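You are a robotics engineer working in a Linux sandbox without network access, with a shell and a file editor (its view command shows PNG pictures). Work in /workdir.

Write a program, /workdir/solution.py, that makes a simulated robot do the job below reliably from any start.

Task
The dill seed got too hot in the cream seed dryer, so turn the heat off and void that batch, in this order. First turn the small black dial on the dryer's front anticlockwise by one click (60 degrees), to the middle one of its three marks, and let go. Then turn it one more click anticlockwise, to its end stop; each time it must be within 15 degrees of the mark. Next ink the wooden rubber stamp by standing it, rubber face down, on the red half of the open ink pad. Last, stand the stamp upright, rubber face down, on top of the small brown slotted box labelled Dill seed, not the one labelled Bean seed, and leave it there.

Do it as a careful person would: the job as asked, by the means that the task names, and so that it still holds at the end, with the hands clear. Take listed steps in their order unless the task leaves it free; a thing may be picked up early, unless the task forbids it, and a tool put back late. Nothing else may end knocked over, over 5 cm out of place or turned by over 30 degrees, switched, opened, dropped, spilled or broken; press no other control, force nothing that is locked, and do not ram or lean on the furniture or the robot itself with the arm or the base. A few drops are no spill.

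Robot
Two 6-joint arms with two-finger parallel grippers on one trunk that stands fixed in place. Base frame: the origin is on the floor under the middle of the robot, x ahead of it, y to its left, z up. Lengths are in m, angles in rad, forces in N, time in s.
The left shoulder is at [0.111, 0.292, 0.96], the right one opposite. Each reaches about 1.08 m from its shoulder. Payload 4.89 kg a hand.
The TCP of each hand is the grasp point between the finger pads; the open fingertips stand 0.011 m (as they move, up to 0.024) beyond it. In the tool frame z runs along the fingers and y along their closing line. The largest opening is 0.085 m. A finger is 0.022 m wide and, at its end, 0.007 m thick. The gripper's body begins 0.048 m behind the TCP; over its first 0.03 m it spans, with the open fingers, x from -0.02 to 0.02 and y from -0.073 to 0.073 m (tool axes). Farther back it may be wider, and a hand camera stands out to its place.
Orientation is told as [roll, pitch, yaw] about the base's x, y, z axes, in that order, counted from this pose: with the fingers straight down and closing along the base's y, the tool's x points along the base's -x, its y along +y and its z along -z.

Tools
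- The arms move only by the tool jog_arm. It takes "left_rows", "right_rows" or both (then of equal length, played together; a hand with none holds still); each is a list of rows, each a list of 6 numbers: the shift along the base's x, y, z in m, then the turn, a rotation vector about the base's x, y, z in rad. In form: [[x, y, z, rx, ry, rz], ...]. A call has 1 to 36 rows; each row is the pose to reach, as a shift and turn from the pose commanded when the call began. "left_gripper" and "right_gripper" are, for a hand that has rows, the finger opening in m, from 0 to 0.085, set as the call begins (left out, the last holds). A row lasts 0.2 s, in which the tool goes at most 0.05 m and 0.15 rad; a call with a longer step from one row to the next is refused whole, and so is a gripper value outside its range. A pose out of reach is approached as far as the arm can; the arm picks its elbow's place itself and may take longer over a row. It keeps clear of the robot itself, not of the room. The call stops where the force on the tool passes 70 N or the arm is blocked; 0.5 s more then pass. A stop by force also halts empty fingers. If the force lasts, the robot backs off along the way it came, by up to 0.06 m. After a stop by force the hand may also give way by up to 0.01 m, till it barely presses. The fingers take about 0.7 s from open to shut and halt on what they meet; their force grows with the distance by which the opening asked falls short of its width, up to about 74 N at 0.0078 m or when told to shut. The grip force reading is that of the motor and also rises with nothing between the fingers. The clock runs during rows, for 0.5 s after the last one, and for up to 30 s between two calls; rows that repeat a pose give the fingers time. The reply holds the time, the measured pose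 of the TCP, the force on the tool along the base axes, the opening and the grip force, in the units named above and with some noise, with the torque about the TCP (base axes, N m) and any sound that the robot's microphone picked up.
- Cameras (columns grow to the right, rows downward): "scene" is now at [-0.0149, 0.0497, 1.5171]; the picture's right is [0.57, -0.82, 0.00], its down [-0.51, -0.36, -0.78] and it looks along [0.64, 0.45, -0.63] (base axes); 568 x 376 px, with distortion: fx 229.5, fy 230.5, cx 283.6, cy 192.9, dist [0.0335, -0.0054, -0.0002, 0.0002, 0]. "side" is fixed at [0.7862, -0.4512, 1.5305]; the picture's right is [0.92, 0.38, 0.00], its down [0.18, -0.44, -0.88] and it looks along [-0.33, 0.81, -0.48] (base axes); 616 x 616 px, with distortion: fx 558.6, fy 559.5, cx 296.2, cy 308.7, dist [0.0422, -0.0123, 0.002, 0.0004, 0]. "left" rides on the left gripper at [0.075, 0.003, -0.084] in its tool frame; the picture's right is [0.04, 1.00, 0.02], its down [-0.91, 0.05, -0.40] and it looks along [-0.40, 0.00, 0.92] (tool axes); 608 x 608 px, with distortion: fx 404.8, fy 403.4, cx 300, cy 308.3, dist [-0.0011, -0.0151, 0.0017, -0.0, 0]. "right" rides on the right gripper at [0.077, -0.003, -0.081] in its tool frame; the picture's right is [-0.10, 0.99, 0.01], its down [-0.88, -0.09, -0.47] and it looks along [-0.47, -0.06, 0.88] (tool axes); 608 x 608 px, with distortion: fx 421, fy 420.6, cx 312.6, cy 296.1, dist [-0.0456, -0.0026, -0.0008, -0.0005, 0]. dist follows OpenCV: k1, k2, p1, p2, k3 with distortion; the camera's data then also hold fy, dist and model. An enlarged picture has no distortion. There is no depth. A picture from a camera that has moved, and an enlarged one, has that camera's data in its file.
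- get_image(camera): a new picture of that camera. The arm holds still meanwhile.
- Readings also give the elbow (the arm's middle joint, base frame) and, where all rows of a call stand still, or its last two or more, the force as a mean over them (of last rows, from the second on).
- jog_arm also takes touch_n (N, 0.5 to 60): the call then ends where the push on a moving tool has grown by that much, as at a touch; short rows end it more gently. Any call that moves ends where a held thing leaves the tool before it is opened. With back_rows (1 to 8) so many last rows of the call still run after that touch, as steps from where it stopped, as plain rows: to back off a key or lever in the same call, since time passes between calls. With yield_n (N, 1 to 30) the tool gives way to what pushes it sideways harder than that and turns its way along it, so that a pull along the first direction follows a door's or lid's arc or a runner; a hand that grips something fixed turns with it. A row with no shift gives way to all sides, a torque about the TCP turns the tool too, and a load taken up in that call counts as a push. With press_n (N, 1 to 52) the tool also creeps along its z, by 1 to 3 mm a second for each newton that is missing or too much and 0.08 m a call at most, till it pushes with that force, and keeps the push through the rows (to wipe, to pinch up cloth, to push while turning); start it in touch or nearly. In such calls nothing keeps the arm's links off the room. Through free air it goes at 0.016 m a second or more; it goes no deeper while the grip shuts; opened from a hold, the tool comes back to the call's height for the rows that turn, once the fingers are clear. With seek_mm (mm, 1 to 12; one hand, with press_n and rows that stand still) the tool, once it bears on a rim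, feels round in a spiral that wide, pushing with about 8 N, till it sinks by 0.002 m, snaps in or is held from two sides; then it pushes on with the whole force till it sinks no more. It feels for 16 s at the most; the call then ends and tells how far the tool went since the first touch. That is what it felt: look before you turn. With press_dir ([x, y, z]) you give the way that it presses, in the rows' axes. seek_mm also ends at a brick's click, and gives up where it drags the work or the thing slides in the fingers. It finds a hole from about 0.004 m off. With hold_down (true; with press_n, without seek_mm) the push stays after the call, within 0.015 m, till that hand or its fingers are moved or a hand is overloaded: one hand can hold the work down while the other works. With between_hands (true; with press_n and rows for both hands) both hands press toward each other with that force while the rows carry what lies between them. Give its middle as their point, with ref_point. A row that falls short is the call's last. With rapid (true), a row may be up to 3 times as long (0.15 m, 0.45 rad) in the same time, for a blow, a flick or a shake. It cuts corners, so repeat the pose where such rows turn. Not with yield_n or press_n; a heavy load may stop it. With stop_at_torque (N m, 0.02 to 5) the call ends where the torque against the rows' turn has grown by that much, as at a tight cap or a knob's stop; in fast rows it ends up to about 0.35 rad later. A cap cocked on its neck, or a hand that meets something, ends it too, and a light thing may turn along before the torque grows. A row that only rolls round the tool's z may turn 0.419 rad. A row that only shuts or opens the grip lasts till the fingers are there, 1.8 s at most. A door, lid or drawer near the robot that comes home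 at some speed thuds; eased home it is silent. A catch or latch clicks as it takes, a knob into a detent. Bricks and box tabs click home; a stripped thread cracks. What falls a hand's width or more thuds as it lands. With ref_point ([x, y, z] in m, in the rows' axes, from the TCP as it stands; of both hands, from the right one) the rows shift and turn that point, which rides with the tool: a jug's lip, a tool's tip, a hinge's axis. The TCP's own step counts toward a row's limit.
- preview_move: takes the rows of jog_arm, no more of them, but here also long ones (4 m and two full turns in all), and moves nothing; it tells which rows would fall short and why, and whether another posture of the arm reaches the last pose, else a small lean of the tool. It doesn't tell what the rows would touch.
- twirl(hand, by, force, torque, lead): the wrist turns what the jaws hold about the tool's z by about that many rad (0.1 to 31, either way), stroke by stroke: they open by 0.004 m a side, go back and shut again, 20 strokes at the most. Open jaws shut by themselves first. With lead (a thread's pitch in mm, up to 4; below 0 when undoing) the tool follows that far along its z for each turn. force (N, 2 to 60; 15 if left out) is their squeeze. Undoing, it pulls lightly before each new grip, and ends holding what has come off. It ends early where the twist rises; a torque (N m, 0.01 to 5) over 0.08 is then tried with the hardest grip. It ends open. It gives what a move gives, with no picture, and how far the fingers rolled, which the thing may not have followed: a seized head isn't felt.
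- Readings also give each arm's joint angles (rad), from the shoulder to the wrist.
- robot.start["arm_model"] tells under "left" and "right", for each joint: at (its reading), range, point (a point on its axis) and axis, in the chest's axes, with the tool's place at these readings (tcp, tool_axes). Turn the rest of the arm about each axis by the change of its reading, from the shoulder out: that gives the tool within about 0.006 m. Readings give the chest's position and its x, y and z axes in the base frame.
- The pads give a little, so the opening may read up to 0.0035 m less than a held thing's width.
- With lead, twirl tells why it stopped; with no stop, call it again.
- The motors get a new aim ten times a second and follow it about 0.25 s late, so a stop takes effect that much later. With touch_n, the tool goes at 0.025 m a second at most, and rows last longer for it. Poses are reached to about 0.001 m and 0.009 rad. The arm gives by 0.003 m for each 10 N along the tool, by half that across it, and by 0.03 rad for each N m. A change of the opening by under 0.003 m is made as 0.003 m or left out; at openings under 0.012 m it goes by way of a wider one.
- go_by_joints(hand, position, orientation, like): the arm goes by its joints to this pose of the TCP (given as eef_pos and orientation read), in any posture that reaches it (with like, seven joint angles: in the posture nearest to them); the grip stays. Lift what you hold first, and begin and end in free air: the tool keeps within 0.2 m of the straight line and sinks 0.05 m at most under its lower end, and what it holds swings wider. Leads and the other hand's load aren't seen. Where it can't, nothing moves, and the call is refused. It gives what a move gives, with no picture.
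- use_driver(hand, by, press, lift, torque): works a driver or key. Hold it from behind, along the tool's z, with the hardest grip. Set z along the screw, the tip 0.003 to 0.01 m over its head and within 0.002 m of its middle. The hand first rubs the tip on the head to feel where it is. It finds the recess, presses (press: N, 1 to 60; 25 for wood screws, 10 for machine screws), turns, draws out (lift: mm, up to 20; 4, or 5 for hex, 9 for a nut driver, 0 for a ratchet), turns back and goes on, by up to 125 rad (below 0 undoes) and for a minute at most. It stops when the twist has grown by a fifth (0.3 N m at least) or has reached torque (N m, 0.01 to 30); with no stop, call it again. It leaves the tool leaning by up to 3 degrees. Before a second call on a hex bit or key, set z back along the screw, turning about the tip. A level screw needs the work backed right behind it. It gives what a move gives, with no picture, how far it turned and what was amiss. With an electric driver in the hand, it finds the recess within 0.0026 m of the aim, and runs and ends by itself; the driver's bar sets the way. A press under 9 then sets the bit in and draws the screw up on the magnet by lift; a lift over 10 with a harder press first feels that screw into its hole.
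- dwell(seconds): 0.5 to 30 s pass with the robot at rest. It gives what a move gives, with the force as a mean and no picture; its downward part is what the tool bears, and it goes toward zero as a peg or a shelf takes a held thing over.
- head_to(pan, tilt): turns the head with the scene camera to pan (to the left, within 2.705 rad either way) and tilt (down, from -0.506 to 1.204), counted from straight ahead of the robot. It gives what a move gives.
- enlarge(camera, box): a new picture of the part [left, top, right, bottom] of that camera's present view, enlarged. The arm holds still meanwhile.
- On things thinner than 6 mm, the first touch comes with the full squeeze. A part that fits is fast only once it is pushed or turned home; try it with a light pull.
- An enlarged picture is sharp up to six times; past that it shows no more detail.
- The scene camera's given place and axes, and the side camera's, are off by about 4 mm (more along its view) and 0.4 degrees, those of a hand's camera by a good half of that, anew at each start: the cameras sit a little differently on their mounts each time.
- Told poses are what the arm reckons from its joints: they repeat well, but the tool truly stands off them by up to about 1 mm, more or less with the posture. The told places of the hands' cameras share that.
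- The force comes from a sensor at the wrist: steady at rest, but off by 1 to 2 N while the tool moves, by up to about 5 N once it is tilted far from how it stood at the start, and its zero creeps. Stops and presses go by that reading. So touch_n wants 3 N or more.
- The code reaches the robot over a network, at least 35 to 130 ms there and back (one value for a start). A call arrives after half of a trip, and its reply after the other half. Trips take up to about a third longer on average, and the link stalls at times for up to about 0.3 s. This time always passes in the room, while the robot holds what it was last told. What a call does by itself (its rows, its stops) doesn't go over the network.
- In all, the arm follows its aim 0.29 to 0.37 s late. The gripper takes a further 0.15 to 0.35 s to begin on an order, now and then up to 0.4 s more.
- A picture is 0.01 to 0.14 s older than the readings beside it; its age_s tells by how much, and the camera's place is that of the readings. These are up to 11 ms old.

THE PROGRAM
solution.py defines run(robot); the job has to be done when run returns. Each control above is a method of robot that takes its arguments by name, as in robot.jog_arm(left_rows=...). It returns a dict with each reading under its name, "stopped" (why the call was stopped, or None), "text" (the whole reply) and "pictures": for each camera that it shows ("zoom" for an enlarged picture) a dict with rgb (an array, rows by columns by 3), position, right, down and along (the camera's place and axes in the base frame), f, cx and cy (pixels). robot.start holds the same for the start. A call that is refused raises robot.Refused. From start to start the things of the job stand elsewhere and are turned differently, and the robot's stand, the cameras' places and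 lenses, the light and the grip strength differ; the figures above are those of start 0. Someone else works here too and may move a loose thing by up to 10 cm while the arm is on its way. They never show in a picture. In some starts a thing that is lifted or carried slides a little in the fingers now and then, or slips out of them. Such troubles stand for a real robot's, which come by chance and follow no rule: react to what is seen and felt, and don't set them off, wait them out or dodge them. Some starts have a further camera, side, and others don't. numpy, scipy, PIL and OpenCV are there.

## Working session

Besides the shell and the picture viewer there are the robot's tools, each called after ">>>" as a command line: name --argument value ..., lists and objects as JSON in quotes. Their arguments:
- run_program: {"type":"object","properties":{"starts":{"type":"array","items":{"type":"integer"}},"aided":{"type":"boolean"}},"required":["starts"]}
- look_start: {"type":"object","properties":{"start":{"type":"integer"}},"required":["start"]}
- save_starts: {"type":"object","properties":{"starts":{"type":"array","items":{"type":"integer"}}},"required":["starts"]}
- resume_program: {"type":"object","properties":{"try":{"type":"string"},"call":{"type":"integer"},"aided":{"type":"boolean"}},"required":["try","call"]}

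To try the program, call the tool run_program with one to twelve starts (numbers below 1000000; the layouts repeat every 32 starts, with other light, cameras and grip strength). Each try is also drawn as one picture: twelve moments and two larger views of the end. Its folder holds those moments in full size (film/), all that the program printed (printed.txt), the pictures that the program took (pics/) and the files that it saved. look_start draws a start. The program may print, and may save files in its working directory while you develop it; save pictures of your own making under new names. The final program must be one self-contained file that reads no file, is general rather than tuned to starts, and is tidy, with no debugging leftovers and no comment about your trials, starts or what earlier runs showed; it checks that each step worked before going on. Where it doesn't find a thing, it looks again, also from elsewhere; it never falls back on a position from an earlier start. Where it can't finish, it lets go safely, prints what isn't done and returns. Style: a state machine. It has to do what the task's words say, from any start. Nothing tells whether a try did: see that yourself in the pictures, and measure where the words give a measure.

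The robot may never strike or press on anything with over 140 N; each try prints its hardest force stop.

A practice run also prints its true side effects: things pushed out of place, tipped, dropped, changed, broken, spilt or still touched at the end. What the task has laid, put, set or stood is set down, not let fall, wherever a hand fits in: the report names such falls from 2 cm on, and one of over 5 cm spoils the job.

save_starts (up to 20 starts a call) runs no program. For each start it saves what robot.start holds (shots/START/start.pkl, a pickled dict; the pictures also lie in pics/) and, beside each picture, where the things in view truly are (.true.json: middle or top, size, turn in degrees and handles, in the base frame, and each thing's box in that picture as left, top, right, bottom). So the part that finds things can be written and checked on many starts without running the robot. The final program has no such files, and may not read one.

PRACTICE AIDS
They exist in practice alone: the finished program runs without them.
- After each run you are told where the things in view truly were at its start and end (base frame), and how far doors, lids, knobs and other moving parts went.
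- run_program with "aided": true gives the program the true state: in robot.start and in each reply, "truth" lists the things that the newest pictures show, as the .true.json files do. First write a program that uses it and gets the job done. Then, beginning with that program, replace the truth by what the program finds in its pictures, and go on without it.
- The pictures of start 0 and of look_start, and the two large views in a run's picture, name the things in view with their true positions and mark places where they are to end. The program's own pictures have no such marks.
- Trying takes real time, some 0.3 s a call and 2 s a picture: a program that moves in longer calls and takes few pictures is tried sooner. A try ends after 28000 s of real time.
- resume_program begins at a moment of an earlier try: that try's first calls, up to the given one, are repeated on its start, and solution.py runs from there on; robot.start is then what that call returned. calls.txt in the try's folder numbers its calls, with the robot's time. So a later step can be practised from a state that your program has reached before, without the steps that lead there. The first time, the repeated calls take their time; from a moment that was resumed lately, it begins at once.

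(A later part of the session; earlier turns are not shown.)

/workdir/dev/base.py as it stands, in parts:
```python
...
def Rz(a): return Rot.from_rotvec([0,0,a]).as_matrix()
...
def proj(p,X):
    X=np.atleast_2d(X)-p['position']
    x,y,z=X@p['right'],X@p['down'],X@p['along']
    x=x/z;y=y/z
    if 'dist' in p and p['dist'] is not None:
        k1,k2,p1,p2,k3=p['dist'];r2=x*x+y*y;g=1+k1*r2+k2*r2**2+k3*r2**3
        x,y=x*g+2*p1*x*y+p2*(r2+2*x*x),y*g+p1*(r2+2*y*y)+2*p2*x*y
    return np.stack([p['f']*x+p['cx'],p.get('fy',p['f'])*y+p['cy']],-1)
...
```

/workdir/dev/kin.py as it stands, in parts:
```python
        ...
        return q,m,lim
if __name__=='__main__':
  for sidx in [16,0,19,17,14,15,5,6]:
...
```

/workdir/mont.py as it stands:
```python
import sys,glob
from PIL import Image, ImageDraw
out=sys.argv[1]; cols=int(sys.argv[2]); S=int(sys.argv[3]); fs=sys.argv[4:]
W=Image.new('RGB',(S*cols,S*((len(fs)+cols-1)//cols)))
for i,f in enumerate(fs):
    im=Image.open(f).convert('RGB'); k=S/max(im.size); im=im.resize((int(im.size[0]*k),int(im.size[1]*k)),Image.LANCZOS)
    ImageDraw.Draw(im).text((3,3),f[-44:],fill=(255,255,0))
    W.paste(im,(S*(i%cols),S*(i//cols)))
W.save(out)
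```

>>> run_program --starts '[0,1,2,3,4,6,7,8,9]' --aided true

```text
start 0: the program ran to its end; ended at 96 s after 103 calls; force stops 0; side effects: none; picture: runs/004_start0/film.png
truly, at the start (base frame, m): seed dryer heat dial middle [0.318, 0.793, 1.112], turned to 60.0 degrees (shut -60.0, open 60.0); rubber stamp middle [0.62, 0.302, 0.899], turned -43.0 degrees; ink pad top [0.745, 0.149, 0.874], turned -39.0 degrees; seed drying box middle [0.631, 0.423, 0.875], turned 79.0 degrees; seed dryer start key middle [0.46, 0.646, 1.112], slid to -0.0 (shut 0.0, open 0.003); seed drying box middle [0.481, 0.502, 0.875], turned -47.0 degrees; seed dryer door middle [0.401, 0.724, 0.972], turned to 0.0 degrees (shut 0.0, open 100.0)
truly, at the end (base frame, m): seed dryer heat dial middle [0.317, 0.793, 1.112], turned to -59.6 degrees (shut -60.0, open 60.0); rubber stamp middle [0.632, 0.423, 0.929], turned -101.0 degrees; ink pad top [0.745, 0.149, 0.874], turned -39.0 degrees; seed drying box middle [0.631, 0.423, 0.875], turned 79.0 degrees; disc polisher start key middle [0.707, 0.506, 0.902], slid to -0.0 (shut 0.0, open 0.003); seed drying box middle [0.481, 0.502, 0.875], turned -47.0 degrees; disc polisher lid middle [0.748, 0.612, 0.919], turned to -0.0 degrees (shut 0.0, open 95.0); seed dryer start key middle [0.46, 0.646, 1.112], slid to -0.0 (shut 0.0, open 0.003); disc polisher middle [0.739, 0.603, 0.885], turned -47.0 degrees; tape eraser erase key middle [0.877, 0.336, 0.922], slid to -0.0 (shut 0.0, open 0.003); tape eraser middle [0.901, 0.426, 0.89], turned -47.0 degrees; ink pad middle [0.768, 0.177, 0.868], turned -39.0 degrees; seed dryer door middle [0.401, 0.723, 0.972], turned to 0.0 degrees (shut 0.0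, open 100.0); disc polisher cord middle [0.898, 0.66, 0.885]; badge blank middle [0.855, 0.139, 0.862], turned 43.0 degrees; seed dryer middle [0.499, 0.817, 1.002], turned -47.0 degrees
truly, parts that move: seed dryer heat dial turns from -60 (shut) to 60 (open) degrees: 60 at the start, -59.6 to 60 on the way, -59.6 at the end; seed dryer start key slides from 0 (shut) to 3 (open) mm: -0 at the start, -0 to -0 on the way, -0 at the end; seed dryer door turns from 0 (shut) to 100 (open) degrees: 0 at the start, 0 to 0 on the way, 0 at the end; disc polisher start key slides from 0 (shut) to 3 (open) mm: -0 at the start, -0 to -0 on the way, -0 at the end; disc polisher lid turns from 0 (shut) to 95 (open) degrees: -0 at the start, -0 to -0 on the way, -0 at the end; tape eraser erase key slides from 0 (shut) to 3 (open) mm: -0 at the start, -0 to -0 on the way, -0 at the end; badge press arm turns from 0 (shut) to 32 (open) degrees: -0 at the start, -0 to -0 on the way, -0 at the end
875] 79.0
carry 89.0 [0.631, 0.4231, 0.968] F [-0.2, 0.1, -0.7] M [-0.02, -0.04, 0.01] op 0.0313 28.8 None []
   T stamp [0.632, 0.423, 0.944] -101.0 0 pad [0.745, 0.149, 0.874] -39.0 box [0.631, 0.423, 0.875] 79.0
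STOP stopped in row 7 (left hand): the force on the tool changed by as much as was asked; the commanded pose now lies on the row's line, as far along as the tool got
down 91.1 [0.6311, 0.4222, 0.9534] F [-0.7, -0.1, 2.6] M [0.02, -0.01, 0.01] op 0.0313 28.4 stopped in row 7 (left hand): the force on the tool changed by as much as was asked; the commanded pose now lies on the row's line, as far along as the tool got ["stopped in row 7 (left hand): the force on the tool changed by as much as was asked; the commanded pose now lies on the row's line, as far along as the tool got"]
rel 93.9 [0.6311, 0.4223, 0.9533] F [0.1, 0.4, 0.8] M [-0.05, 0.01, 0.0] op 0.0853 0.1 None []
   T stamp [0.632, 0.423, 0.929] -101.0 0 pad [0.745, 0.149, 0.874] -39.0 box [0.631, 0.423, 0.875] 79.0

start 1: the program crashed; ended at 52 s after 57 calls; force stops 0; side effects: none; picture: runs/004_start1/film.png
truly, at the start (base frame, m): seed dryer heat dial middle [0.702, 0.489, 1.119], turned to 60.0 degrees (shut -60.0, open 60.0); rubber stamp middle [0.724, 0.007, 0.906], turned -166.0 degrees; ink pad top [0.685, -0.184, 0.881], turned -74.0 degrees; seed drying box middle [0.649, 0.275, 0.882], turned 30.0 degrees
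truly, at the end (base frame, m): 
truly, parts that move: seed dryer heat dial turns from -60 (shut) to 60 (open) degrees: 60 at the start, -60 to 60 on the way, -60 at the end; seed dryer start key slides from 0 (shut) to 3 (open) mm: -0 at the start, -0 to -0 on the way, -0 at the end; seed dryer door turns from 0 (shut) to 100 (open) degrees: 0 at the start, 0 to 0 on the way, 0 at the end; disc polisher start key slides from 0 (shut) to 3 (open) mm: -0 at the start, -0 to -0 on the way, -0 at the end; disc polisher lid turns from 0 (shut) to 95 (open) degrees: -0 at the start, -0 to -0 on the way, -0 at the end; tape eraser erase key slides from 0 (shut) to 3 (open) mm: -0 at the start, -0 to -0 on the way, -0 at the end
.6 [0.6765, 0.4854, 1.1221] F [-0.6, 1.9, 1.1] M [-0.06, 0.08, -0.19] op 0.0068 63.3 None []
turn 33.2 [0.6762, 0.4868, 1.122] F [-0.7, 1.3, 0.7] M [-0.02, -0.06, -0.24] op 0.0068 63.4 None []
turn 34.6 [0.6761, 0.488, 1.1211] F [-1.4, 1.6, 1.4] M [0.0, 0.08, -0.32] op 0.0068 63.8 None []
turn 36.1 [0.6759, 0.4891, 1.1202] F [-1.7, 5.5, 0.4] M [0.11, -0.06, -0.14] op 0.0068 63.5 None ['heard: click']
-60.0
open 38.5 [0.6759, 0.4891, 1.1202] F [-1.8, 1.3, 0.7] M [0.09, -0.02, -0.06] op 0.0296 0.0 None []
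-60.0
                                                                                                                                                                                                                                                                                                                                                                                                                                                                                                                                                                                                                                                                                                                                                                                                                                                                                                                                                                                                                                                                                                                                                                                                                                                                                                                                                                                                                                                                                                                                                            
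Traceback (most recent call last):
  File "solution.py", line 68, in run
    try: go(robot)
         ~~^^^^^^^
  File "solution.py", line 122, in go
    stamp=truth(r,'stamp')[0]; tgt=truth(r,name)[0]
          ~~~~~~~~~~~~~~~~^^^
IndexError: list index out of range

start 2: the program ran to its end; ended at 92 s after 102 calls; force stops 0; side effects: none; picture: runs/004_start2/film.png
truly, at the start (base frame, m): seed dryer heat dial middle [0.73, 0.362, 1.107], turned to 60.0 degrees (shut -60.0, open 60.0); rubber stamp middle [0.627, -0.219, 0.894], turned 50.0 degrees; ink pad top [0.7, -0.349, 0.869], turned 88.0 degrees; seed drying box middle [0.678, -0.069, 0.87], turned -179.0 degrees; seed dryer start key middle [0.737, 0.157, 1.107], slid to -0.0 (shut 0.0, open 0.003)
truly, at the end (base frame, m): seed dryer heat dial middle [0.73, 0.362, 1.107], turned to -59.9 degrees (shut -60.0, open 60.0); rubber stamp middle [0.677, -0.069, 0.924], turned 2.0 degrees; ink pad top [0.701, -0.349, 0.869], turned 88.0 degrees; seed drying box middle [0.678, -0.069, 0.87], turned -179.0 degrees; seed dryer start key middle [0.737, 0.157, 1.107], slid to -0.0 (shut 0.0, open 0.003); seed drying box middle [0.656, 0.036, 0.87], turned -89.0 degrees; disc polisher start key middle [0.827, -0.112, 0.898], slid to -0.0 (shut 0.0, open 0.003); disc polisher lid middle [0.928, -0.061, 0.915], turned to -0.0 degrees (shut 0.0, open 95.0); disc polisher middle [0.915, -0.061, 0.88], turned -89.0 degrees; seed dryer door middle [0.745, 0.255, 0.968], turned to 0.0 degrees (shut 0.0, open 100.0); ink pad middle [0.665, -0.348, 0.863], turned 88.0 degrees; tape eraser erase key middle [0.84, -0.352, 0.918], slid to -0.0 (shut 0.0, open 0.003); tape eraser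 middle [0.917, -0.301, 0.885], turned -89.0 degrees; seed dryer middle [0.881, 0.258, 0.997], turned -89.0 degrees; disc polisher cord middle [1.072, -0.125, 0.88]
truly, parts that move: seed dryer heat dial turns from -60 (shut) to 60 (open) degrees: 60 at the start, -59.9 to 60 on the way, -59.9 at the end; seed dryer start key slides from 0 (shut) to 3 (open) mm: -0 at the start, -0 to -0 on the way, -0 at the end; seed dryer door turns from 0 (shut) to 100 (open) degrees: 0 at the start, 0 to 0 on the way, 0 at the end; disc polisher start key slides from 0 (shut) to 3 (open) mm: -0 at the start, -0 to -0 on the way, -0 at the end; disc polisher lid turns from 0 (shut) to 95 (open) degrees: -0 at the start, -0 to -0 on the way, -0 at the end; tape eraser erase key slides from 0 (shut) to 3 (open) mm: -0 at the start, -0 to -0 on the way, -0 at the end; badge press arm turns from 0 (shut) to 32 (open) degrees: -0 at the start, -0 to -0 on the way, -0 at the end
.0
carry 84.9 [0.6774, -0.0686, 0.9631] F [-0.1, 0.4, -0.6] M [-0.05, 0.04, -0.02] op 0.0301 19.8 None []
   T stamp [0.677, -0.069, 0.939] 2.0 0 pad [0.701, -0.349, 0.869] 88.0 box [0.678, -0.069, 0.87] -179.0
STOP stopped in row 8 (right hand): the force on the tool changed by as much as was asked; the commanded pose now lies on the row's line, as far along as the tool got
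down 87.1 [0.6776, -0.0692, 0.9481] F [0.0, 0.1, 1.1] M [-0.11, 0.15, 0.0] op 0.0301 20.3 stopped in row 8 (right hand): the force on the tool changed by as much as was asked; the commanded pose now lies on the row's line, as far along as the tool got ["stopped in row 8 (right hand): the force on the tool changed by as much as was asked; the commanded pose now lies on the row's line, as far along as the tool got"]
rel 89.4 [0.6778, -0.0692, 0.9479] F [0.1, 0.2, -0.2] M [-0.02, 0.03, 0.03] op 0.0851 0.1 None []
   T stamp [0.677, -0.069, 0.924] 2.0 0 pad [0.701, -0.349, 0.869] 88.0 box [0.678, -0.069, 0.87] -179.0

start 3: the program ran to its end; ended at 103 s after 102 calls; force stops 0; side effects: none; picture: runs/004_start3/film.png
truly, at the start (base frame, m): seed dryer heat dial middle [0.736, 0.337, 1.106], turned to 60.0 degrees (shut -60.0, open 60.0); rubber stamp middle [0.726, -0.213, 0.893], turned 90.0 degrees; ink pad top [0.707, -0.415, 0.868], turned -16.0 degrees; seed drying box middle [0.722, -0.108, 0.869], turned -15.0 degrees
truly, at the end (base frame, m): seed dryer heat dial middle [0.736, 0.337, 1.106], turned to -59.9 degrees (shut -60.0, open 60.0); rubber stamp middle [0.721, -0.109, 0.923], turned 163.0 degrees; ink pad top [0.707, -0.415, 0.868], turned -16.0 degrees; seed drying box middle [0.722, -0.108, 0.869], turned -15.0 degrees; disc polisher start key middle [0.878, -0.126, 0.896], slid to -0.0 (shut 0.0, open 0.003); seed drying box middle [0.694, 0.006, 0.869], turned -84.0 degrees; seed dryer start key middle [0.763, 0.133, 1.106], slid to -0.0 (shut 0.0, open 0.003); disc polisher lid middle [0.974, -0.066, 0.913], turned to -0.0 degrees (shut 0.0, open 95.0); disc polisher middle [0.961, -0.067, 0.879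], turned -84.0 degrees; tape eraser erase key middle [0.914, -0.364, 0.916], slid to -0.0 (shut 0.0, open 0.003); seed dryer door middle [0.762, 0.231, 0.966], turned to 0.0 degrees (shut 0.0, open 100.0); ink pad middle [0.717, -0.381, 0.862], turned -16.0 degrees; tape eraser middle [0.986, -0.306, 0.884], turned -84.0 degrees; seed dryer middle [0.897, 0.248, 0.996], turned -84.0 degrees; badge blank middle [0.811, -0.483, 0.856], turned -177.0 degrees
truly, parts that move: seed dryer heat dial turns from -60 (shut) to 60 (open) degrees: 60 at the start, -59.9 to 60 on the way, -59.9 at the end; seed dryer start key slides from 0 (shut) to 3 (open) mm: -0 at the start, -0 to -0 on the way, -0 at the end; seed dryer door turns from 0 (shut) to 100 (open) degrees: 0 at the start, 0 to 0 on the way, 0 at the end; disc polisher start key slides from 0 (shut) to 3 (open) mm: -0 at the start, -0 to -0 on the way, -0 at the end; disc polisher lid turns from 0 (shut) to 95 (open) degrees: -0 at the start, -0 to -0 on the way, -0 at the end; tape eraser erase key slides from 0 (shut) to 3 (open) mm: -0 at the start, -0 to -0 on the way, -0 at the end; badge press arm turns from 0 (shut) to 32 (open) degrees: -0 at the start, -0 to -0 on the way, -0 at the end
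arry 95.2 [0.7221, -0.1085, 0.9622] F [0.8, -0.6, 0.2] M [0.08, 0.09, 0.01] op 0.0308 19.1 None []
   T stamp [0.721, -0.109, 0.938] 163.0 1 pad [0.707, -0.415, 0.868] -16.0 box [0.722, -0.108, 0.869] -15.0
STOP stopped in row 8 (right hand): the force on the tool changed by as much as was asked; the commanded pose now lies on the row's line, as far along as the tool got
down 97.4 [0.7219, -0.1081, 0.9465] F [-0.5, -1.3, 1.8] M [0.14, 0.09, 0.02] op 0.0308 18.9 stopped in row 8 (right hand): the force on the tool changed by as much as was asked; the commanded pose now lies on the row's line, as far along as the tool got ["stopped in row 8 (right hand): the force on the tool changed by as much as was asked; the commanded pose now lies on the row's line, as far along as the tool got"]
rel 99.9 [0.7219, -0.108, 0.9466] F [0.6, -1.1, 0.4] M [0.15, 0.09, -0.01] op 0.0852 0.0 None []
   T stamp [0.721, -0.109, 0.923] 163.0 0 pad [0.707, -0.415, 0.868] -16.0 box [0.722, -0.108, 0.869] -15.0

start 4: the program ran to its end; ended at 102 s after 102 calls; force stops 0; side effects: none; picture: runs/004_start4/film.png
truly, at the start (base frame, m): seed dryer heat dial middle [0.734, 0.42, 1.11], turned to 60.0 degrees (shut -60.0, open 60.0); rubber stamp middle [0.667, -0.235, 0.897], turned -85.0 degrees; ink pad top [0.821, -0.31, 0.872], turned 99.0 degrees; seed drying box middle [0.716, -0.079, 0.873], turned -108.0 degrees; seed dryer start key middle [0.762, 0.217, 1.11], slid to -0.0 (shut 0.0, open 0.003)
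truly, at the end (base frame, m): seed dryer heat dial middle [0.734, 0.42, 1.11], turned to -59.9 degrees (shut -60.0, open 60.0); rubber stamp middle [0.824, -0.329, 0.911], turned -141.0 degrees; ink pad top [0.821, -0.318, 0.872], turned 96.0 degrees; seed drying box middle [0.716, -0.079, 0.873], turned -108.0 degrees; disc polisher start key middle [0.879, -0.042, 0.901], slid to -0.0 (shut 0.0, open 0.003); seed drying box middle [0.694, 0.088, 0.873], turned -84.0 degrees; seed dryer start key middle [0.762, 0.217, 1.11], slid to -0.0 (shut 0.0, open 0.003); disc polisher lid middle [0.975, 0.019, 0.918], turned to -0.0 degrees (shut 0.0, open 95.0); tape eraser erase key middle [0.916, -0.279, 0.921], slid to -0.0 (shut 0.0, open 0.003); disc polisher middle [0.961, 0.018, 0.883], turned -84.0 degrees; ink pad middle [0.786, -0.322, 0.866], turned 96.0 degrees; tape eraser middle [0.988, -0.221, 0.888], turned -84.0 degrees; seed dryer door middle [0.76, 0.315, 0.971], turned to 0.0 degrees (shut 0.0, open 100.0); badge blank middle [0.829, -0.434, 0.861], turned 135.0 degrees
truly, parts that move: seed dryer heat dial turns from -60 (shut) to 60 (open) degrees: 60 at the start, -59.9 to 60 on the way, -59.9 at the end; seed dryer start key slides from 0 (shut) to 3 (open) mm: -0 at the start, -0 to -0 on the way, -0 at the end; seed dryer door turns from 0 (shut) to 100 (open) degrees: 0 at the start, 0 to 0 on the way, 0 at the end; disc polisher start key slides from 0 (shut) to 3 (open) mm: -0 at the start, -0 to -0 on the way, -0 at the end; disc polisher lid turns from 0 (shut) to 95 (open) degrees: -0 at the start, -0 to -0 on the way, -0 at the end; tape eraser erase key slides from 0 (shut) to 3 (open) mm: -0 at the start, -0 to -0 on the way, -0 at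 the end; badge press arm turns from 0 (shut) to 32 (open) degrees: -0 at the start, -0 to -0 on the way, -0 at the end
 thing left the tool; the commanded pose is now the measured one ['stopped in row 4 (right hand): the held thing left the tool; the commanded pose is now the measured one']
   T stamp [0.824, -0.329, 0.911] -141.0 0 pad [0.821, -0.318, 0.872] 96.0 box [0.716, -0.079, 0.873] -108.0
carry 91.4 [0.7159, -0.0786, 0.9657] F [0.5, -1.0, 0.1] M [0.15, 0.06, 0.0] op 0.0256 0.0 None []
   T stamp [0.824, -0.329, 0.911] -141.0 0 pad [0.821, -0.318, 0.872] 96.0 box [0.716, -0.079, 0.873] -108.0
carry 92.5 [0.7161, -0.0796, 0.966] F [0.5, -1.0, -0.1] M [0.14, 0.07, 0.0] op 0.0256 0.0 None []
   T stamp [0.824, -0.329, 0.911] -141.0 0 pad [0.821, -0.318, 0.872] 96.0 box [0.716, -0.079, 0.873] -108.0
down 95.9 [0.716, -0.0785, 0.9283] F [0.8, -0.4, -0.1] M [0.06, 0.11, 0.01] op 0.0256 0.1 None []
rel 98.4 [0.716, -0.0785, 0.9283] F [0.8, -0.6, 0.1] M [0.08, 0.11, 0.01] op 0.0851 0.1 None []
   T stamp [0.824, -0.329, 0.911] -141.0 0 pad [0.821, -0.318, 0.872] 96.0 box [0.716, -0.079, 0.873] -108.0

start 6: the program ran to its end; ended at 104 s after 102 calls; force stops 0; side effects: none; picture: runs/004_start6/film.png
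truly, at the start (base frame, m): seed dryer heat dial middle [0.768, -0.246, 1.113], turned to 60.0 degrees (shut -60.0, open 60.0); rubber stamp middle [0.292, -0.598, 0.9], turned -31.0 degrees; ink pad top [0.194, -0.758, 0.875], turned -61.0 degrees; seed drying box middle [0.406, -0.542, 0.876], turned 60.0 degrees; seed dryer start key middle [0.628, -0.396, 1.113], slid to -0.0 (shut 0.0, open 0.003)
truly, at the end (base frame, m): seed dryer heat dial middle [0.768, -0.246, 1.113], turned to -59.9 degrees (shut -60.0, open 60.0); rubber stamp middle [0.405, -0.542, 0.93], turned -120.0 degrees; ink pad top [0.194, -0.759, 0.875], turned -61.0 degrees; seed drying box middle [0.406, -0.542, 0.876], turned 60.0 degrees; disc polisher start key middle [0.499, -0.649, 0.903], slid to -0.0 (shut 0.0, open 0.003); seed drying box middle [0.485, -0.423, 0.876], turned -135.0 degrees; seed dryer start key middle [0.628, -0.396, 1.113], slid to -0.0 (shut 0.0, open 0.003); disc polisher lid middle [0.607, -0.685, 0.92], turned to -0.0 degrees (shut 0.0, open 95.0); disc polisher middle [0.598, -0.676, 0.886], turned -135.0 degrees; tape eraser erase key middle [0.338, -0.827, 0.923], slid to -0.0 (shut 0.0, open 0.003); ink pad middle [0.225, -0.741, 0.869], turned -61.0 degrees; tape eraser middle [0.429, -0.846, 0.891], turned -135.0 degrees; seed dryer door middle [0.703, -0.333, 0.973], turned to 0.0 degrees (shut 0.0, open 100.0); seed dryer middle [0.801, -0.427, 1.003], turned -135.0 degrees; disc polisher cord middle [0.662, -0.832, 0.886]
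truly, parts that move: seed dryer heat dial turns from -60 (shut) to 60 (open) degrees: 60 at the start, -59.9 to 60 on the way, -59.9 at the end; seed dryer start key slides from 0 (shut) to 3 (open) mm: -0 at the start, -0 to -0 on the way, -0 at the end; seed dryer door turns from 0 (shut) to 100 (open) degrees: 0 at the start, 0 to 0 on the way, 0 at the end; disc polisher start key slides from 0 (shut) to 3 (open) mm: -0 at the start, -0 to -0 on the way, -0 at the end; disc polisher lid turns from 0 (shut) to 95 (open) degrees: -0 at the start, -0 to -0 on the way, -0 at the end; tape eraser erase key slides from 0 (shut) to 3 (open) mm: -0 at the start, -0 to -0 on the way, -0 at the end; badge press arm turns from 0 (shut) to 32 (open) degrees: -0 at the start, -0 to -0 on the way, -0 at the end
.0
carry 95.6 [0.4067, -0.5419, 0.9692] F [0.3, 0.2, -0.7] M [-0.05, 0.03, 0.0] op 0.0307 39.6 None []
   T stamp [0.406, -0.542, 0.945] -120.0 1 pad [0.194, -0.759, 0.875] -61.0 box [0.406, -0.542, 0.876] 60.0
STOP stopped in row 8 (right hand): the force on the tool changed by as much as was asked; the commanded pose now lies on the row's line, as far along as the tool got
down 98.0 [0.4053, -0.542, 0.9537] F [0.6, 0.1, 0.1] M [-0.03, 0.08, 0.02] op 0.0307 39.6 stopped in row 8 (right hand): the force on the tool changed by as much as was asked; the commanded pose now lies on the row's line, as far along as the tool got ["stopped in row 8 (right hand): the force on the tool changed by as much as was asked; the commanded pose now lies on the row's line, as far along as the tool got"]
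rel 100.7 [0.4053, -0.542, 0.9537] F [0.4, -0.5, 0.2] M [0.07, 0.04, 0.0] op 0.0851 0.1 None []
   T stamp [0.405, -0.542, 0.93] -120.0 0 pad [0.194, -0.759, 0.875] -61.0 box [0.406, -0.542, 0.876] 60.0

start 7: the program ran to its end; ended at 94 s after 102 calls; force stops 0; side effects: none; picture: runs/004_start7/film.png
truly, at the start (base frame, m): seed dryer heat dial middle [0.788, 0.404, 1.111], turned to 60.0 degrees (shut -60.0, open 60.0); rubber stamp middle [0.665, -0.122, 0.898], turned -77.0 degrees; ink pad top [0.812, -0.215, 0.873], turned 79.0 degrees; seed drying box middle [0.738, -0.063, 0.874], turned -100.0 degrees
truly, at the end (base frame, m): seed dryer heat dial middle [0.788, 0.404, 1.111], turned to -59.9 degrees (shut -60.0, open 60.0); rubber stamp middle [0.738, -0.064, 0.928], turned -101.0 degrees; ink pad top [0.813, -0.215, 0.873], turned 79.0 degrees; seed drying box middle [0.738, -0.063, 0.874], turned -100.0 degrees; disc polisher start key middle [0.887, -0.07, 0.902], slid to -0.0 (shut 0.0, open 0.003); seed drying box middle [0.716, 0.078, 0.874], turned -89.0 degrees; seed dryer start key middle [0.797, 0.199, 1.111], slid to -0.0 (shut 0.0, open 0.003); ink pad middle [0.777, -0.209, 0.867], turned 79.0 degrees; disc polisher lid middle [0.988, -0.019, 0.919], turned to -0.0 degrees (shut 0.0, open 95.0); disc polisher middle [0.975, -0.019, 0.884], turned -89.0 degrees; tape eraser erase key middle [0.901, -0.31, 0.922], slid to -0.0 (shut 0.0, open 0.003); tape eraser middle [0.978, -0.259, 0.889], turned -89.0 degrees; seed dryer door middle [0.804, 0.296, 0.972], turned to 0.0 degrees (shut 0.0, open 100.0); seed dryer middle [0.94, 0.301, 1.001], turned -89.0 degrees; disc polisher cord middle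 [1.132, -0.082, 0.884]
truly, parts that move: seed dryer heat dial turns from -60 (shut) to 60 (open) degrees: 60 at the start, -59.9 to 60 on the way, -59.9 at the end; seed dryer start key slides from 0 (shut) to 3 (open) mm: -0 at the start, -0 to -0 on the way, -0 at the end; seed dryer door turns from 0 (shut) to 100 (open) degrees: 0 at the start, 0 to 0 on the way, 0 at the end; disc polisher start key slides from 0 (shut) to 3 (open) mm: -0 at the start, -0 to -0 on the way, -0 at the end; disc polisher lid turns from 0 (shut) to 95 (open) degrees: -0 at the start, -0 to -0 on the way, -0 at the end; tape eraser erase key slides from 0 (shut) to 3 (open) mm: -0 at the start, -0 to -0 on the way, -0 at the end; badge press arm turns from 0 (shut) to 32 (open) degrees: -0 at the start, -0 to -0 on the way, -0 at the end
6.5 [0.7381, -0.0636, 0.9668] F [-1.3, 0.2, -1.4] M [-0.04, -0.18, 0.02] op 0.0308 18.8 None []
   T stamp [0.739, -0.064, 0.942] -101.0 0 pad [0.813, -0.215, 0.873] 79.0 box [0.738, -0.063, 0.874] -100.0
STOP stopped in row 8 (right hand): the force on the tool changed by as much as was asked; the commanded pose now lies on the row's line, as far along as the tool got
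down 88.9 [0.7376, -0.0635, 0.9522] F [-0.1, -0.4, 0.7] M [0.02, 0.01, 0.02] op 0.0308 18.4 stopped in row 8 (right hand): the force on the tool changed by as much as was asked; the commanded pose now lies on the row's line, as far along as the tool got ["stopped in row 8 (right hand): the force on the tool changed by as much as was asked; the commanded pose now lies on the row's line, as far along as the tool got"]
rel 91.3 [0.7379, -0.0634, 0.9522] F [0.0, -0.4, -0.2] M [0.05, 0.01, 0.01] op 0.0852 0.1 None []
   T stamp [0.738, -0.064, 0.928] -101.0 0 pad [0.813, -0.215, 0.873] 79.0 box [0.738, -0.063, 0.874] -100.0

start 8: the program ran to its end; ended at 98 s after 102 calls; force stops 0; side effects: none; picture: runs/004_start8/film.png
truly, at the start (base frame, m): seed dryer heat dial middle [0.755, 0.428, 1.122], turned to 60.0 degrees (shut -60.0, open 60.0); rubber stamp middle [0.656, -0.151, 0.909], turned 167.0 degrees; ink pad top [0.678, -0.263, 0.884], turned -122.0 degrees; seed drying box middle [0.778, -0.05, 0.885], turned 47.0 degrees
truly, at the end (base frame, m): seed dryer heat dial middle [0.755, 0.428, 1.122], turned to -60.0 degrees (shut -60.0, open 60.0); rubber stamp middle [0.778, -0.051, 0.939], turned -134.0 degrees; ink pad top [0.678, -0.263, 0.884], turned -122.0 degrees; seed drying box middle [0.778, -0.05, 0.885], turned 47.0 degrees; disc polisher start key middle [0.872, -0.041, 0.912], slid to -0.0 (shut 0.0, open 0.003); disc polisher lid middle [0.972, 0.014, 0.929], turned to -0.0 degrees (shut 0.0, open 95.0); seed drying box middle [0.696, 0.1, 0.885], turned -87.0 degrees; seed dryer start key middle [0.772, 0.224, 1.122], slid to -0.0 (shut 0.0, open 0.003); disc polisher middle [0.959, 0.014, 0.895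], turned -87.0 degrees; tape eraser erase key middle [0.896, -0.28, 0.932], slid to -0.0 (shut 0.0, open 0.003); ink pad middle [0.708, -0.282, 0.878], turned -122.0 degrees; tape eraser middle [0.971, -0.226, 0.9], turned -87.0 degrees; seed dryer door middle [0.775, 0.322, 0.982], turned to 0.0 degrees (shut 0.0, open 100.0); disc polisher cord middle [1.118, -0.043, 0.895]; seed dryer middle [0.911, 0.332, 1.012], turned -87.0 degrees; badge blank middle [0.71, -0.405, 0.873], turned -151.0 degrees
truly, parts that move: seed dryer heat dial turns from -60 (shut) to 60 (open) degrees: 60 at the start, -60 to 60 on the way, -60 at the end; seed dryer start key slides from 0 (shut) to 3 (open) mm: -0 at the start, -0 to -0 on the way, -0 at the end; seed dryer door turns from 0 (shut) to 100 (open) degrees: 0 at the start, 0 to 0 on the way, 0 at the end; disc polisher start key slides from 0 (shut) to 3 (open) mm: -0 at the start, -0 to -0 on the way, -0 at the end; disc polisher lid turns from 0 (shut) to 95 (open) degrees: -0 at the start, -0 to -0 on the way, -0 at the end; tape eraser erase key slides from 0 (shut) to 3 (open) mm: -0 at the start, -0 to -0 on the way, -0 at the end; badge press arm turns from 0 (shut) to 32 (open) degrees: -0 at the start, -0 to -0 on the way, -0 at the end
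rry 90.4 [0.7782, -0.0501, 0.9775] F [-0.1, -0.3, -0.6] M [0.04, -0.01, 0.02] op 0.0312 18.6 None []
   T stamp [0.778, -0.05, 0.954] -134.0 0 pad [0.678, -0.263, 0.884] -122.0 box [0.778, -0.05, 0.885] 47.0
STOP stopped in row 7 (right hand): the force on the tool changed by as much as was asked; the commanded pose now lies on the row's line, as far along as the tool got
down 92.5 [0.7781, -0.051, 0.9626] F [-0.4, 0.4, 0.6] M [-0.02, -0.01, 0.03] op 0.0312 18.5 stopped in row 7 (right hand): the force on the tool changed by as much as was asked; the commanded pose now lies on the row's line, as far along as the tool got ["stopped in row 7 (right hand): the force on the tool changed by as much as was asked; the commanded pose now lies on the row's line, as far along as the tool got"]
rel 95.1 [0.7782, -0.051, 0.9626] F [-0.1, 0.2, 0.2] M [-0.01, 0.0, 0.02] op 0.0853 0.0 None []
   T stamp [0.778, -0.051, 0.939] -134.0 0 pad [0.678, -0.263, 0.884] -122.0 box [0.778, -0.05, 0.885] 47.0

start 9: the program crashed; ended at 53 s after 57 calls; force stops 0; side effects: none; picture: runs/004_start9/film.png
truly, at the start (base frame, m): seed dryer heat dial middle [0.717, 0.392, 1.113], turned to 60.0 degrees (shut -60.0, open 60.0); rubber stamp middle [0.665, -0.208, 0.9], turned 44.0 degrees; ink pad top [0.686, -0.367, 0.875], turned -78.0 degrees; seed drying box middle [0.66, -0.055, 0.876], turned -9.0 degrees; seed dryer start key middle [0.736, 0.187, 1.113], slid to -0.0 (shut 0.0, open 0.003)
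truly, at the end (base frame, m): 
truly, parts that move: seed dryer heat dial turns from -60 (shut) to 60 (open) degrees: 60 at the start, -60 to 60 on the way, -60 at the end; seed dryer start key slides from 0 (shut) to 3 (open) mm: -0 at the start, -0 to -0 on the way, -0 at the end; seed dryer door turns from 0 (shut) to 100 (open) degrees: 0 at the start, 0 to 0 on the way, 0 at the end; disc polisher start key slides from 0 (shut) to 3 (open) mm: -0 at the start, -0 to -0 on the way, -0 at the end; disc polisher lid turns from 0 (shut) to 95 (open) degrees: -0 at the start, -0 to -0 on the way, -0 at the end; tape eraser erase key slides from 0 (shut) to 3 (open) mm: -0 at the start, -0 to -0 on the way, -0 at the end
3.0 [0.6907, 0.3898, 1.1158] F [-1.9, 1.9, 0.2] M [0.06, -0.07, 0.27] op 0.0069 18.2 None []
turn 34.6 [0.6905, 0.3905, 1.1155] F [-2.1, 1.6, 0.8] M [0.08, -0.03, 0.18] op 0.0069 17.7 None []
turn 36.1 [0.6905, 0.3915, 1.1151] F [-1.3, 3.2, 0.5] M [0.03, -0.18, 0.22] op 0.0069 18.2 None []
turn 37.6 [0.6906, 0.3919, 1.1146] F [-2.3, 1.9, 1.3] M [0.16, -0.06, 0.34] op 0.0069 18.5 None ['heard: click']
-60.0
open 39.6 [0.6906, 0.3911, 1.1145] F [-2.7, -1.3, 0.4] M [0.05, -0.04, 0.33] op 0.0297 0.0 None []
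-60.0
                                                                                                                                                                                                                                                                                                                                                                                                                                                                                                                                                                                                                                                                                                                                                                                                                                                                                                                                                                                                                                                                                                                                                                                                                                                                                                                                                                                                                                                                                                                                                            
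Traceback (most recent call last):
  File "solution.py", line 68, in run
    try: go(robot)
         ~~^^^^^^^
  File "solution.py", line 122, in go
    stamp=truth(r,'stamp')[0]; tgt=truth(r,name)[0]
          ~~~~~~~~~~~~~~~~^^^
IndexError: list index out of range
```

```bash
cd /workdir; grep -h STOP runs/004_start{1,9}/printed.txt | cut -c1-250; tail -n +24 runs/004_start4/printed.txt | cut -c1-150; python3 - <<'E'
import pickle
for s in [1,9]:
    L=pickle.load(open(f'runs/004_start{s}/log.pkl','rb'))
    print([(t,len(tr)) for t,c,p,tr,r in L])
E
python3 mont.py pics/m.png 3 500 $(ls runs/004_start1/pics/*right.png | tail -4 | head -3) $(ls runs/004_start9/pics/*right.png | tail -4| head -3)
```

```text
lift 65.1 [0.667, -0.235, 0.9658] F [0.4, -0.3, -0.1] M [0.05, 0.07, -0.01] op 0.0312 18.5 None []
   T stamp [0.667, -0.236, 0.941] -85.0 0 pad [0.821, -0.31, 0.872] 99.0 box [0.716, -0.079, 0.873] -108.0
STOP stopped in row 7 (right hand): the held thing left the tool; the commanded pose is now the measured one
carry 67.4 [0.8209, -0.3103, 0.9654] F [0.6, -0.6, 0.2] M [0.08, 0.09, -0.01] op 0.0256 0.0 stopped in row 7 (right hand): the held thing left the too
   T stamp [0.827, -0.313, 0.888] -84.0 89 pad [0.82, -0.311, 0.872] 99.0 box [0.716, -0.079, 0.873] -108.0
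carry 68.4 [0.8199, -0.3107, 0.9658] F [0.7, -0.1, -0.1] M [0.01, 0.1, 0.0] op 0.0256 0.0 None []
   T stamp [0.827, -0.313, 0.888] -84.0 89 pad [0.82, -0.311, 0.872] 99.0 box [0.716, -0.079, 0.873] -108.0
down 72.9 [0.82, -0.311, 0.912] F [-0.7, -0.7, 0.1] M [0.1, -0.1, 0.01] op 0.0256 0.1 None []
rel 75.6 [0.8201, -0.311, 0.9121] F [-0.2, -0.8, -0.3] M [0.11, -0.02, 0.0] op 0.0851 0.0 None []
   T stamp [0.827, -0.313, 0.888] -84.0 89 pad [0.82, -0.311, 0.872] 99.0 box [0.716, -0.079, 0.873] -108.0
   T stamp [0.827, -0.313, 0.888] -84.0 89 pad [0.82, -0.311, 0.872] 99.0 box [0.716, -0.079, 0.873] -108.0
   T stamp [0.827, -0.313, 0.888] -84.0 89 pad [0.82, -0.311, 0.872] 99.0 box [0.716, -0.079, 0.873] -108.0
grip 86.4 [0.85, -0.3109, 0.8977] F [1.6, 0.5, 13.0] M [0.02, 0.14, 0.01] op 0.0308 18.9 None []
STOP stopped in row 4 (right hand): the held thing left the tool; the commanded pose is now the measured one
lift 88.3 [0.8486, -0.3112, 0.9594] F [0.5, -0.2, 0.0] M [0.03, 0.08, 0.0] op 0.0256 0.1 stopped in row 4 (right hand): the held thing left the tool; 
   T stamp [0.824, -0.329, 0.911] -141.0 0 pad [0.821, -0.318, 0.872] 96.0 box [0.716, -0.079, 0.873] -108.0
carry 91.4 [0.7159, -0.0786, 0.9657] F [0.5, -1.0, 0.1] M [0.15, 0.06, 0.0] op 0.0256 0.0 None []
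   T stamp [0.824, -0.329, 0.911] -141.0 0 pad [0.821, -0.318, 0.872] 96.0 box [0.716, -0.079, 0.873] -108.0
carry 92.5 [0.7161, -0.0796, 0.966] F [0.5, -1.0, -0.1] M [0.14, 0.07, 0.0] op 0.0256 0.0 None []
   T stamp [0.824, -0.329, 0.911] -141.0 0 pad [0.821, -0.318, 0.872] 96.0 box [0.716, -0.079, 0.873] -108.0
down 95.9 [0.716, -0.0785, 0.9283] F [0.8, -0.4, -0.1] M [0.06, 0.11, 0.01] op 0.0256 0.1 None []
rel 98.4 [0.716, -0.0785, 0.9283] F [0.8, -0.6, 0.1] M [0.08, 0.11, 0.01] op 0.0851 0.1 None []
   T stamp [0.824, -0.329, 0.911] -141.0 0 pad [0.821, -0.318, 0.872] 96.0 box [0.716, -0.079, 0.873] -108.0
                                                                                                                                                      
[('scene', 4), ('scene_z', 4), ('scenew', 4), ('scenew_z', 4), ('dial0', 8), ('dial0_z', 8), ('dial1', 10), ('dial1_z', 10), ('dial2', 9), ('dial2_z', 9), ('dialpre60', 9), ('dialpre60_z', 9), ('dialgrip60', 10), ('dialgrip60_z', 10), ('dialafter60', 10), ('dialafter60_z', 10), ('dialpre0', 10), ('dialpre0_z', 10), ('dialgrip0', 10), ('dialgrip0_z', 10), ('dialafter0', 10), ('dialafter0_z', 10), ('dialend', 8), ('dialend_z', 8), ('survey0', 10), ('survey1', 9), ('survey2', 0), ('x', 0)]
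[('scene', 4), ('scene_z', 4), ('scenew', 4), ('scenew_z', 4), ('dial0', 7), ('dial0_z', 7), ('dial1', 8), ('dial1_z', 8), ('dial2', 8), ('dial2_z', 8), ('dialpre60', 8), ('dialpre60_z', 8), ('dialgrip60', 8), ('dialgrip60_z', 8), ('dialafter60', 8), ('dialafter60_z', 8), ('dialpre0', 8), ('dialpre0_z', 8), ('dialgrip0', 8), ('dialgrip0_z', 8), ('dialafter0', 8), ('dialafter0_z', 8), ('dialend', 7), ('dialend_z', 7), ('survey0', 9), ('survey1', 9), ('survey2', 0), ('x', 0)]
```

View /workdir/pics/m.png

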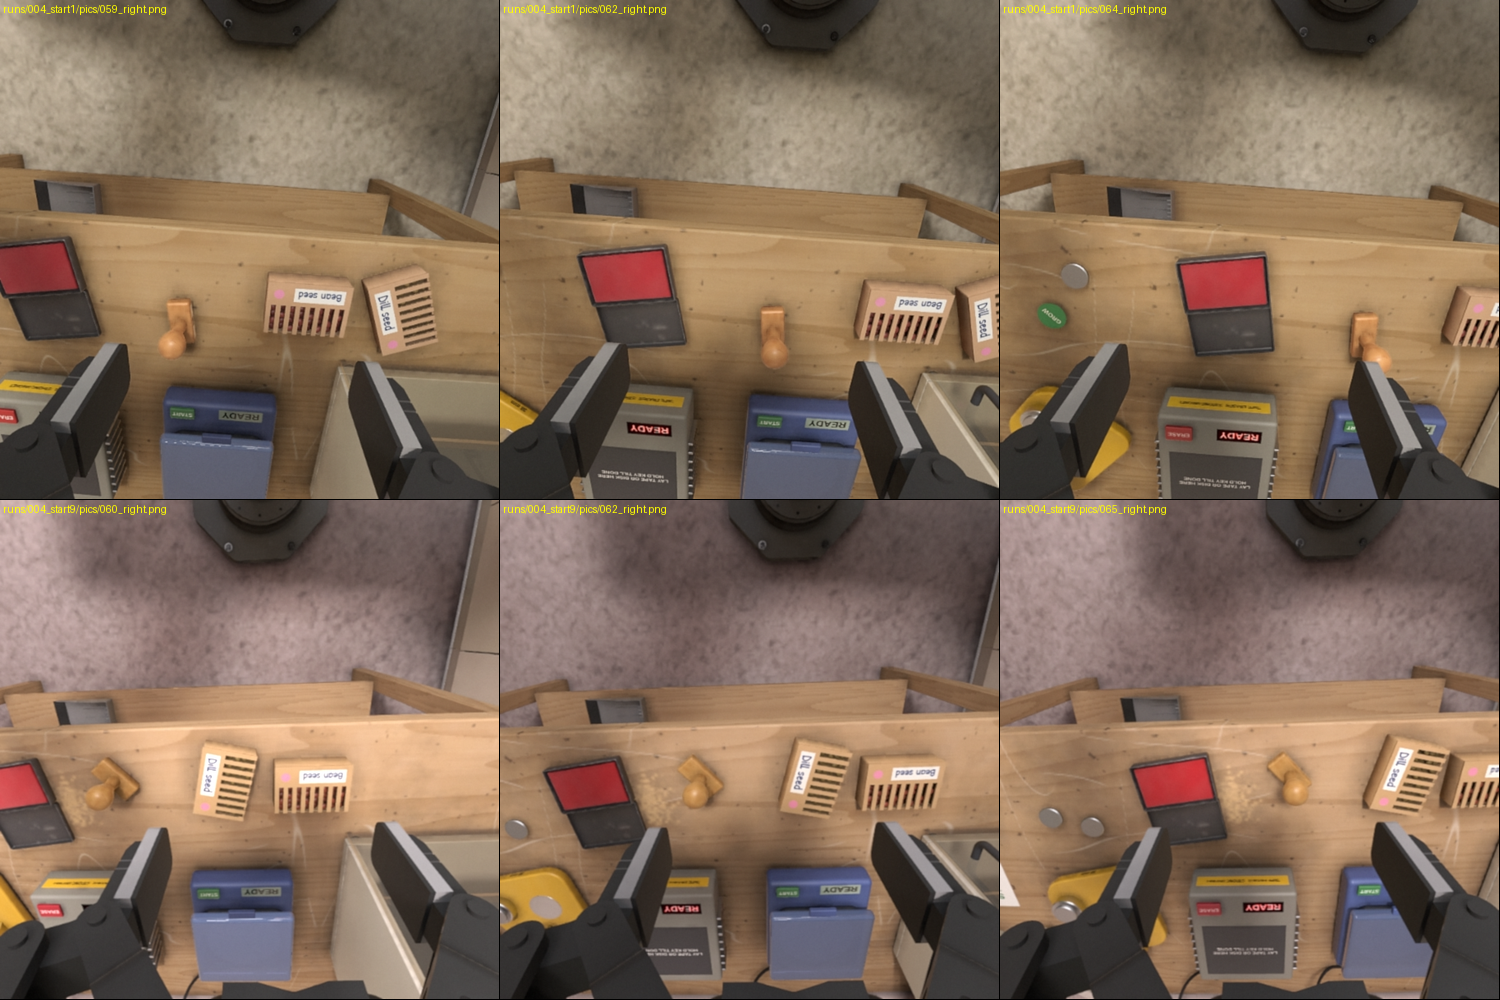

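```bash
cd /workdir; cat > dev/meas.py <<'E'
from base import *
from PIL import Image
def load(f):
    p=json.load(open(f+'.json')); p={k:np.array(v) if isinstance(v,list) else v for k,v in p.items()}; p['rgb']=np.array(Image.open(f+'.png').convert('RGB')); return p
def rect(p,o,ex,ey,xr,yr,res,grid=10):
    xs=np.arange(xr[0],xr[1],res); ys=np.arange(yr[1],yr[0],-res)
    X=o+xs[None,:,None]*ex/1000+ys[:,None,None]*ey/1000
    u=proj(p,X.reshape(-1,3)).reshape(len(ys),len(xs),2).astype(np.float32)
    im=cv2.remap(p['rgb'],u,None,cv2.INTER_CUBIC); ov=im.copy()
    for x in range(-300,300,grid):
        c=int(round((x-xr[0])/res)); cv2.line(ov,(c,0),(c,9999),(0,255,255),1); cv2.putText(im,str(x),(c+1,10),0,0.35,(0,0,255))
        r=int(round((yr[1]-x)/res)); cv2.line(ov,(0,r),(9999,r),(0,255,255),1); cv2.putText(im,str(x),(1,r-1),0,0.35,(0,0,255))
    return cv2.addWeighted(im,0.75,ov,0.25,0)
if __name__=='__main__':
    L={t:(p,tr) for t,c,p,tr,r in pickle.load(open('runs/004_start2/log.pkl','rb'))[::-1]}
    Z=np.array([0,0,1.])
    W=Image.new('RGB',(1800,1500))
    p=load('runs/002_start14/pics/002_zoom'); o=np.array([0.563,-0.221,0.865]); v=o-p['position']; ex=np.cross(v,Z); ex/=np.linalg.norm(ex)
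    W.paste(Image.fromarray(rect(p,o,ex,Z,(-40,40),(-20,95),0.15)),(0,0))
    p=load('runs/002_start2/pics/025_right'); R=Rz(np.radians(-179))
    W.paste(Image.fromarray(rect(p,np.array([0.678,-0.069,0.885]),R[:,0],R[:,1],(-60,60),(-45,45),0.17)),(540,0))
    p=L['survey2'][0]; R=Rz(np.radians(88))
    W.paste(Image.fromarray(rect(p,np.array([0.7,-0.349,0.869]),R[:,0],R[:,1],(-65,65),(-50,120),0.25)),(1260,0))
    p=load('runs/002_start2/pics/011_zoom'); R=Rz(0.01); o=np.array([0.738,0.362,1.107])
    W.paste(Image.fromarray(rect(p,o,-R[:,1],Z,(-35,35),(-35,35),0.15)),(1260,700))
    p=load('runs/002_start2/pics/008_left')
    W.paste(Image.fromarray(rect(p,o,-R[:,1],Z,(-50,200),(-35,40),0.2)),(0,770))
    p=L['scene_z'][0]
    W.paste(Image.fromarray(rect(p,o,-R[:,1],Z,(-50,260),(-40,40),0.25)),(0,1160))
    W.save('pics/m.png')
E
python3 dev/meas.py
```

```text
(no output)
```

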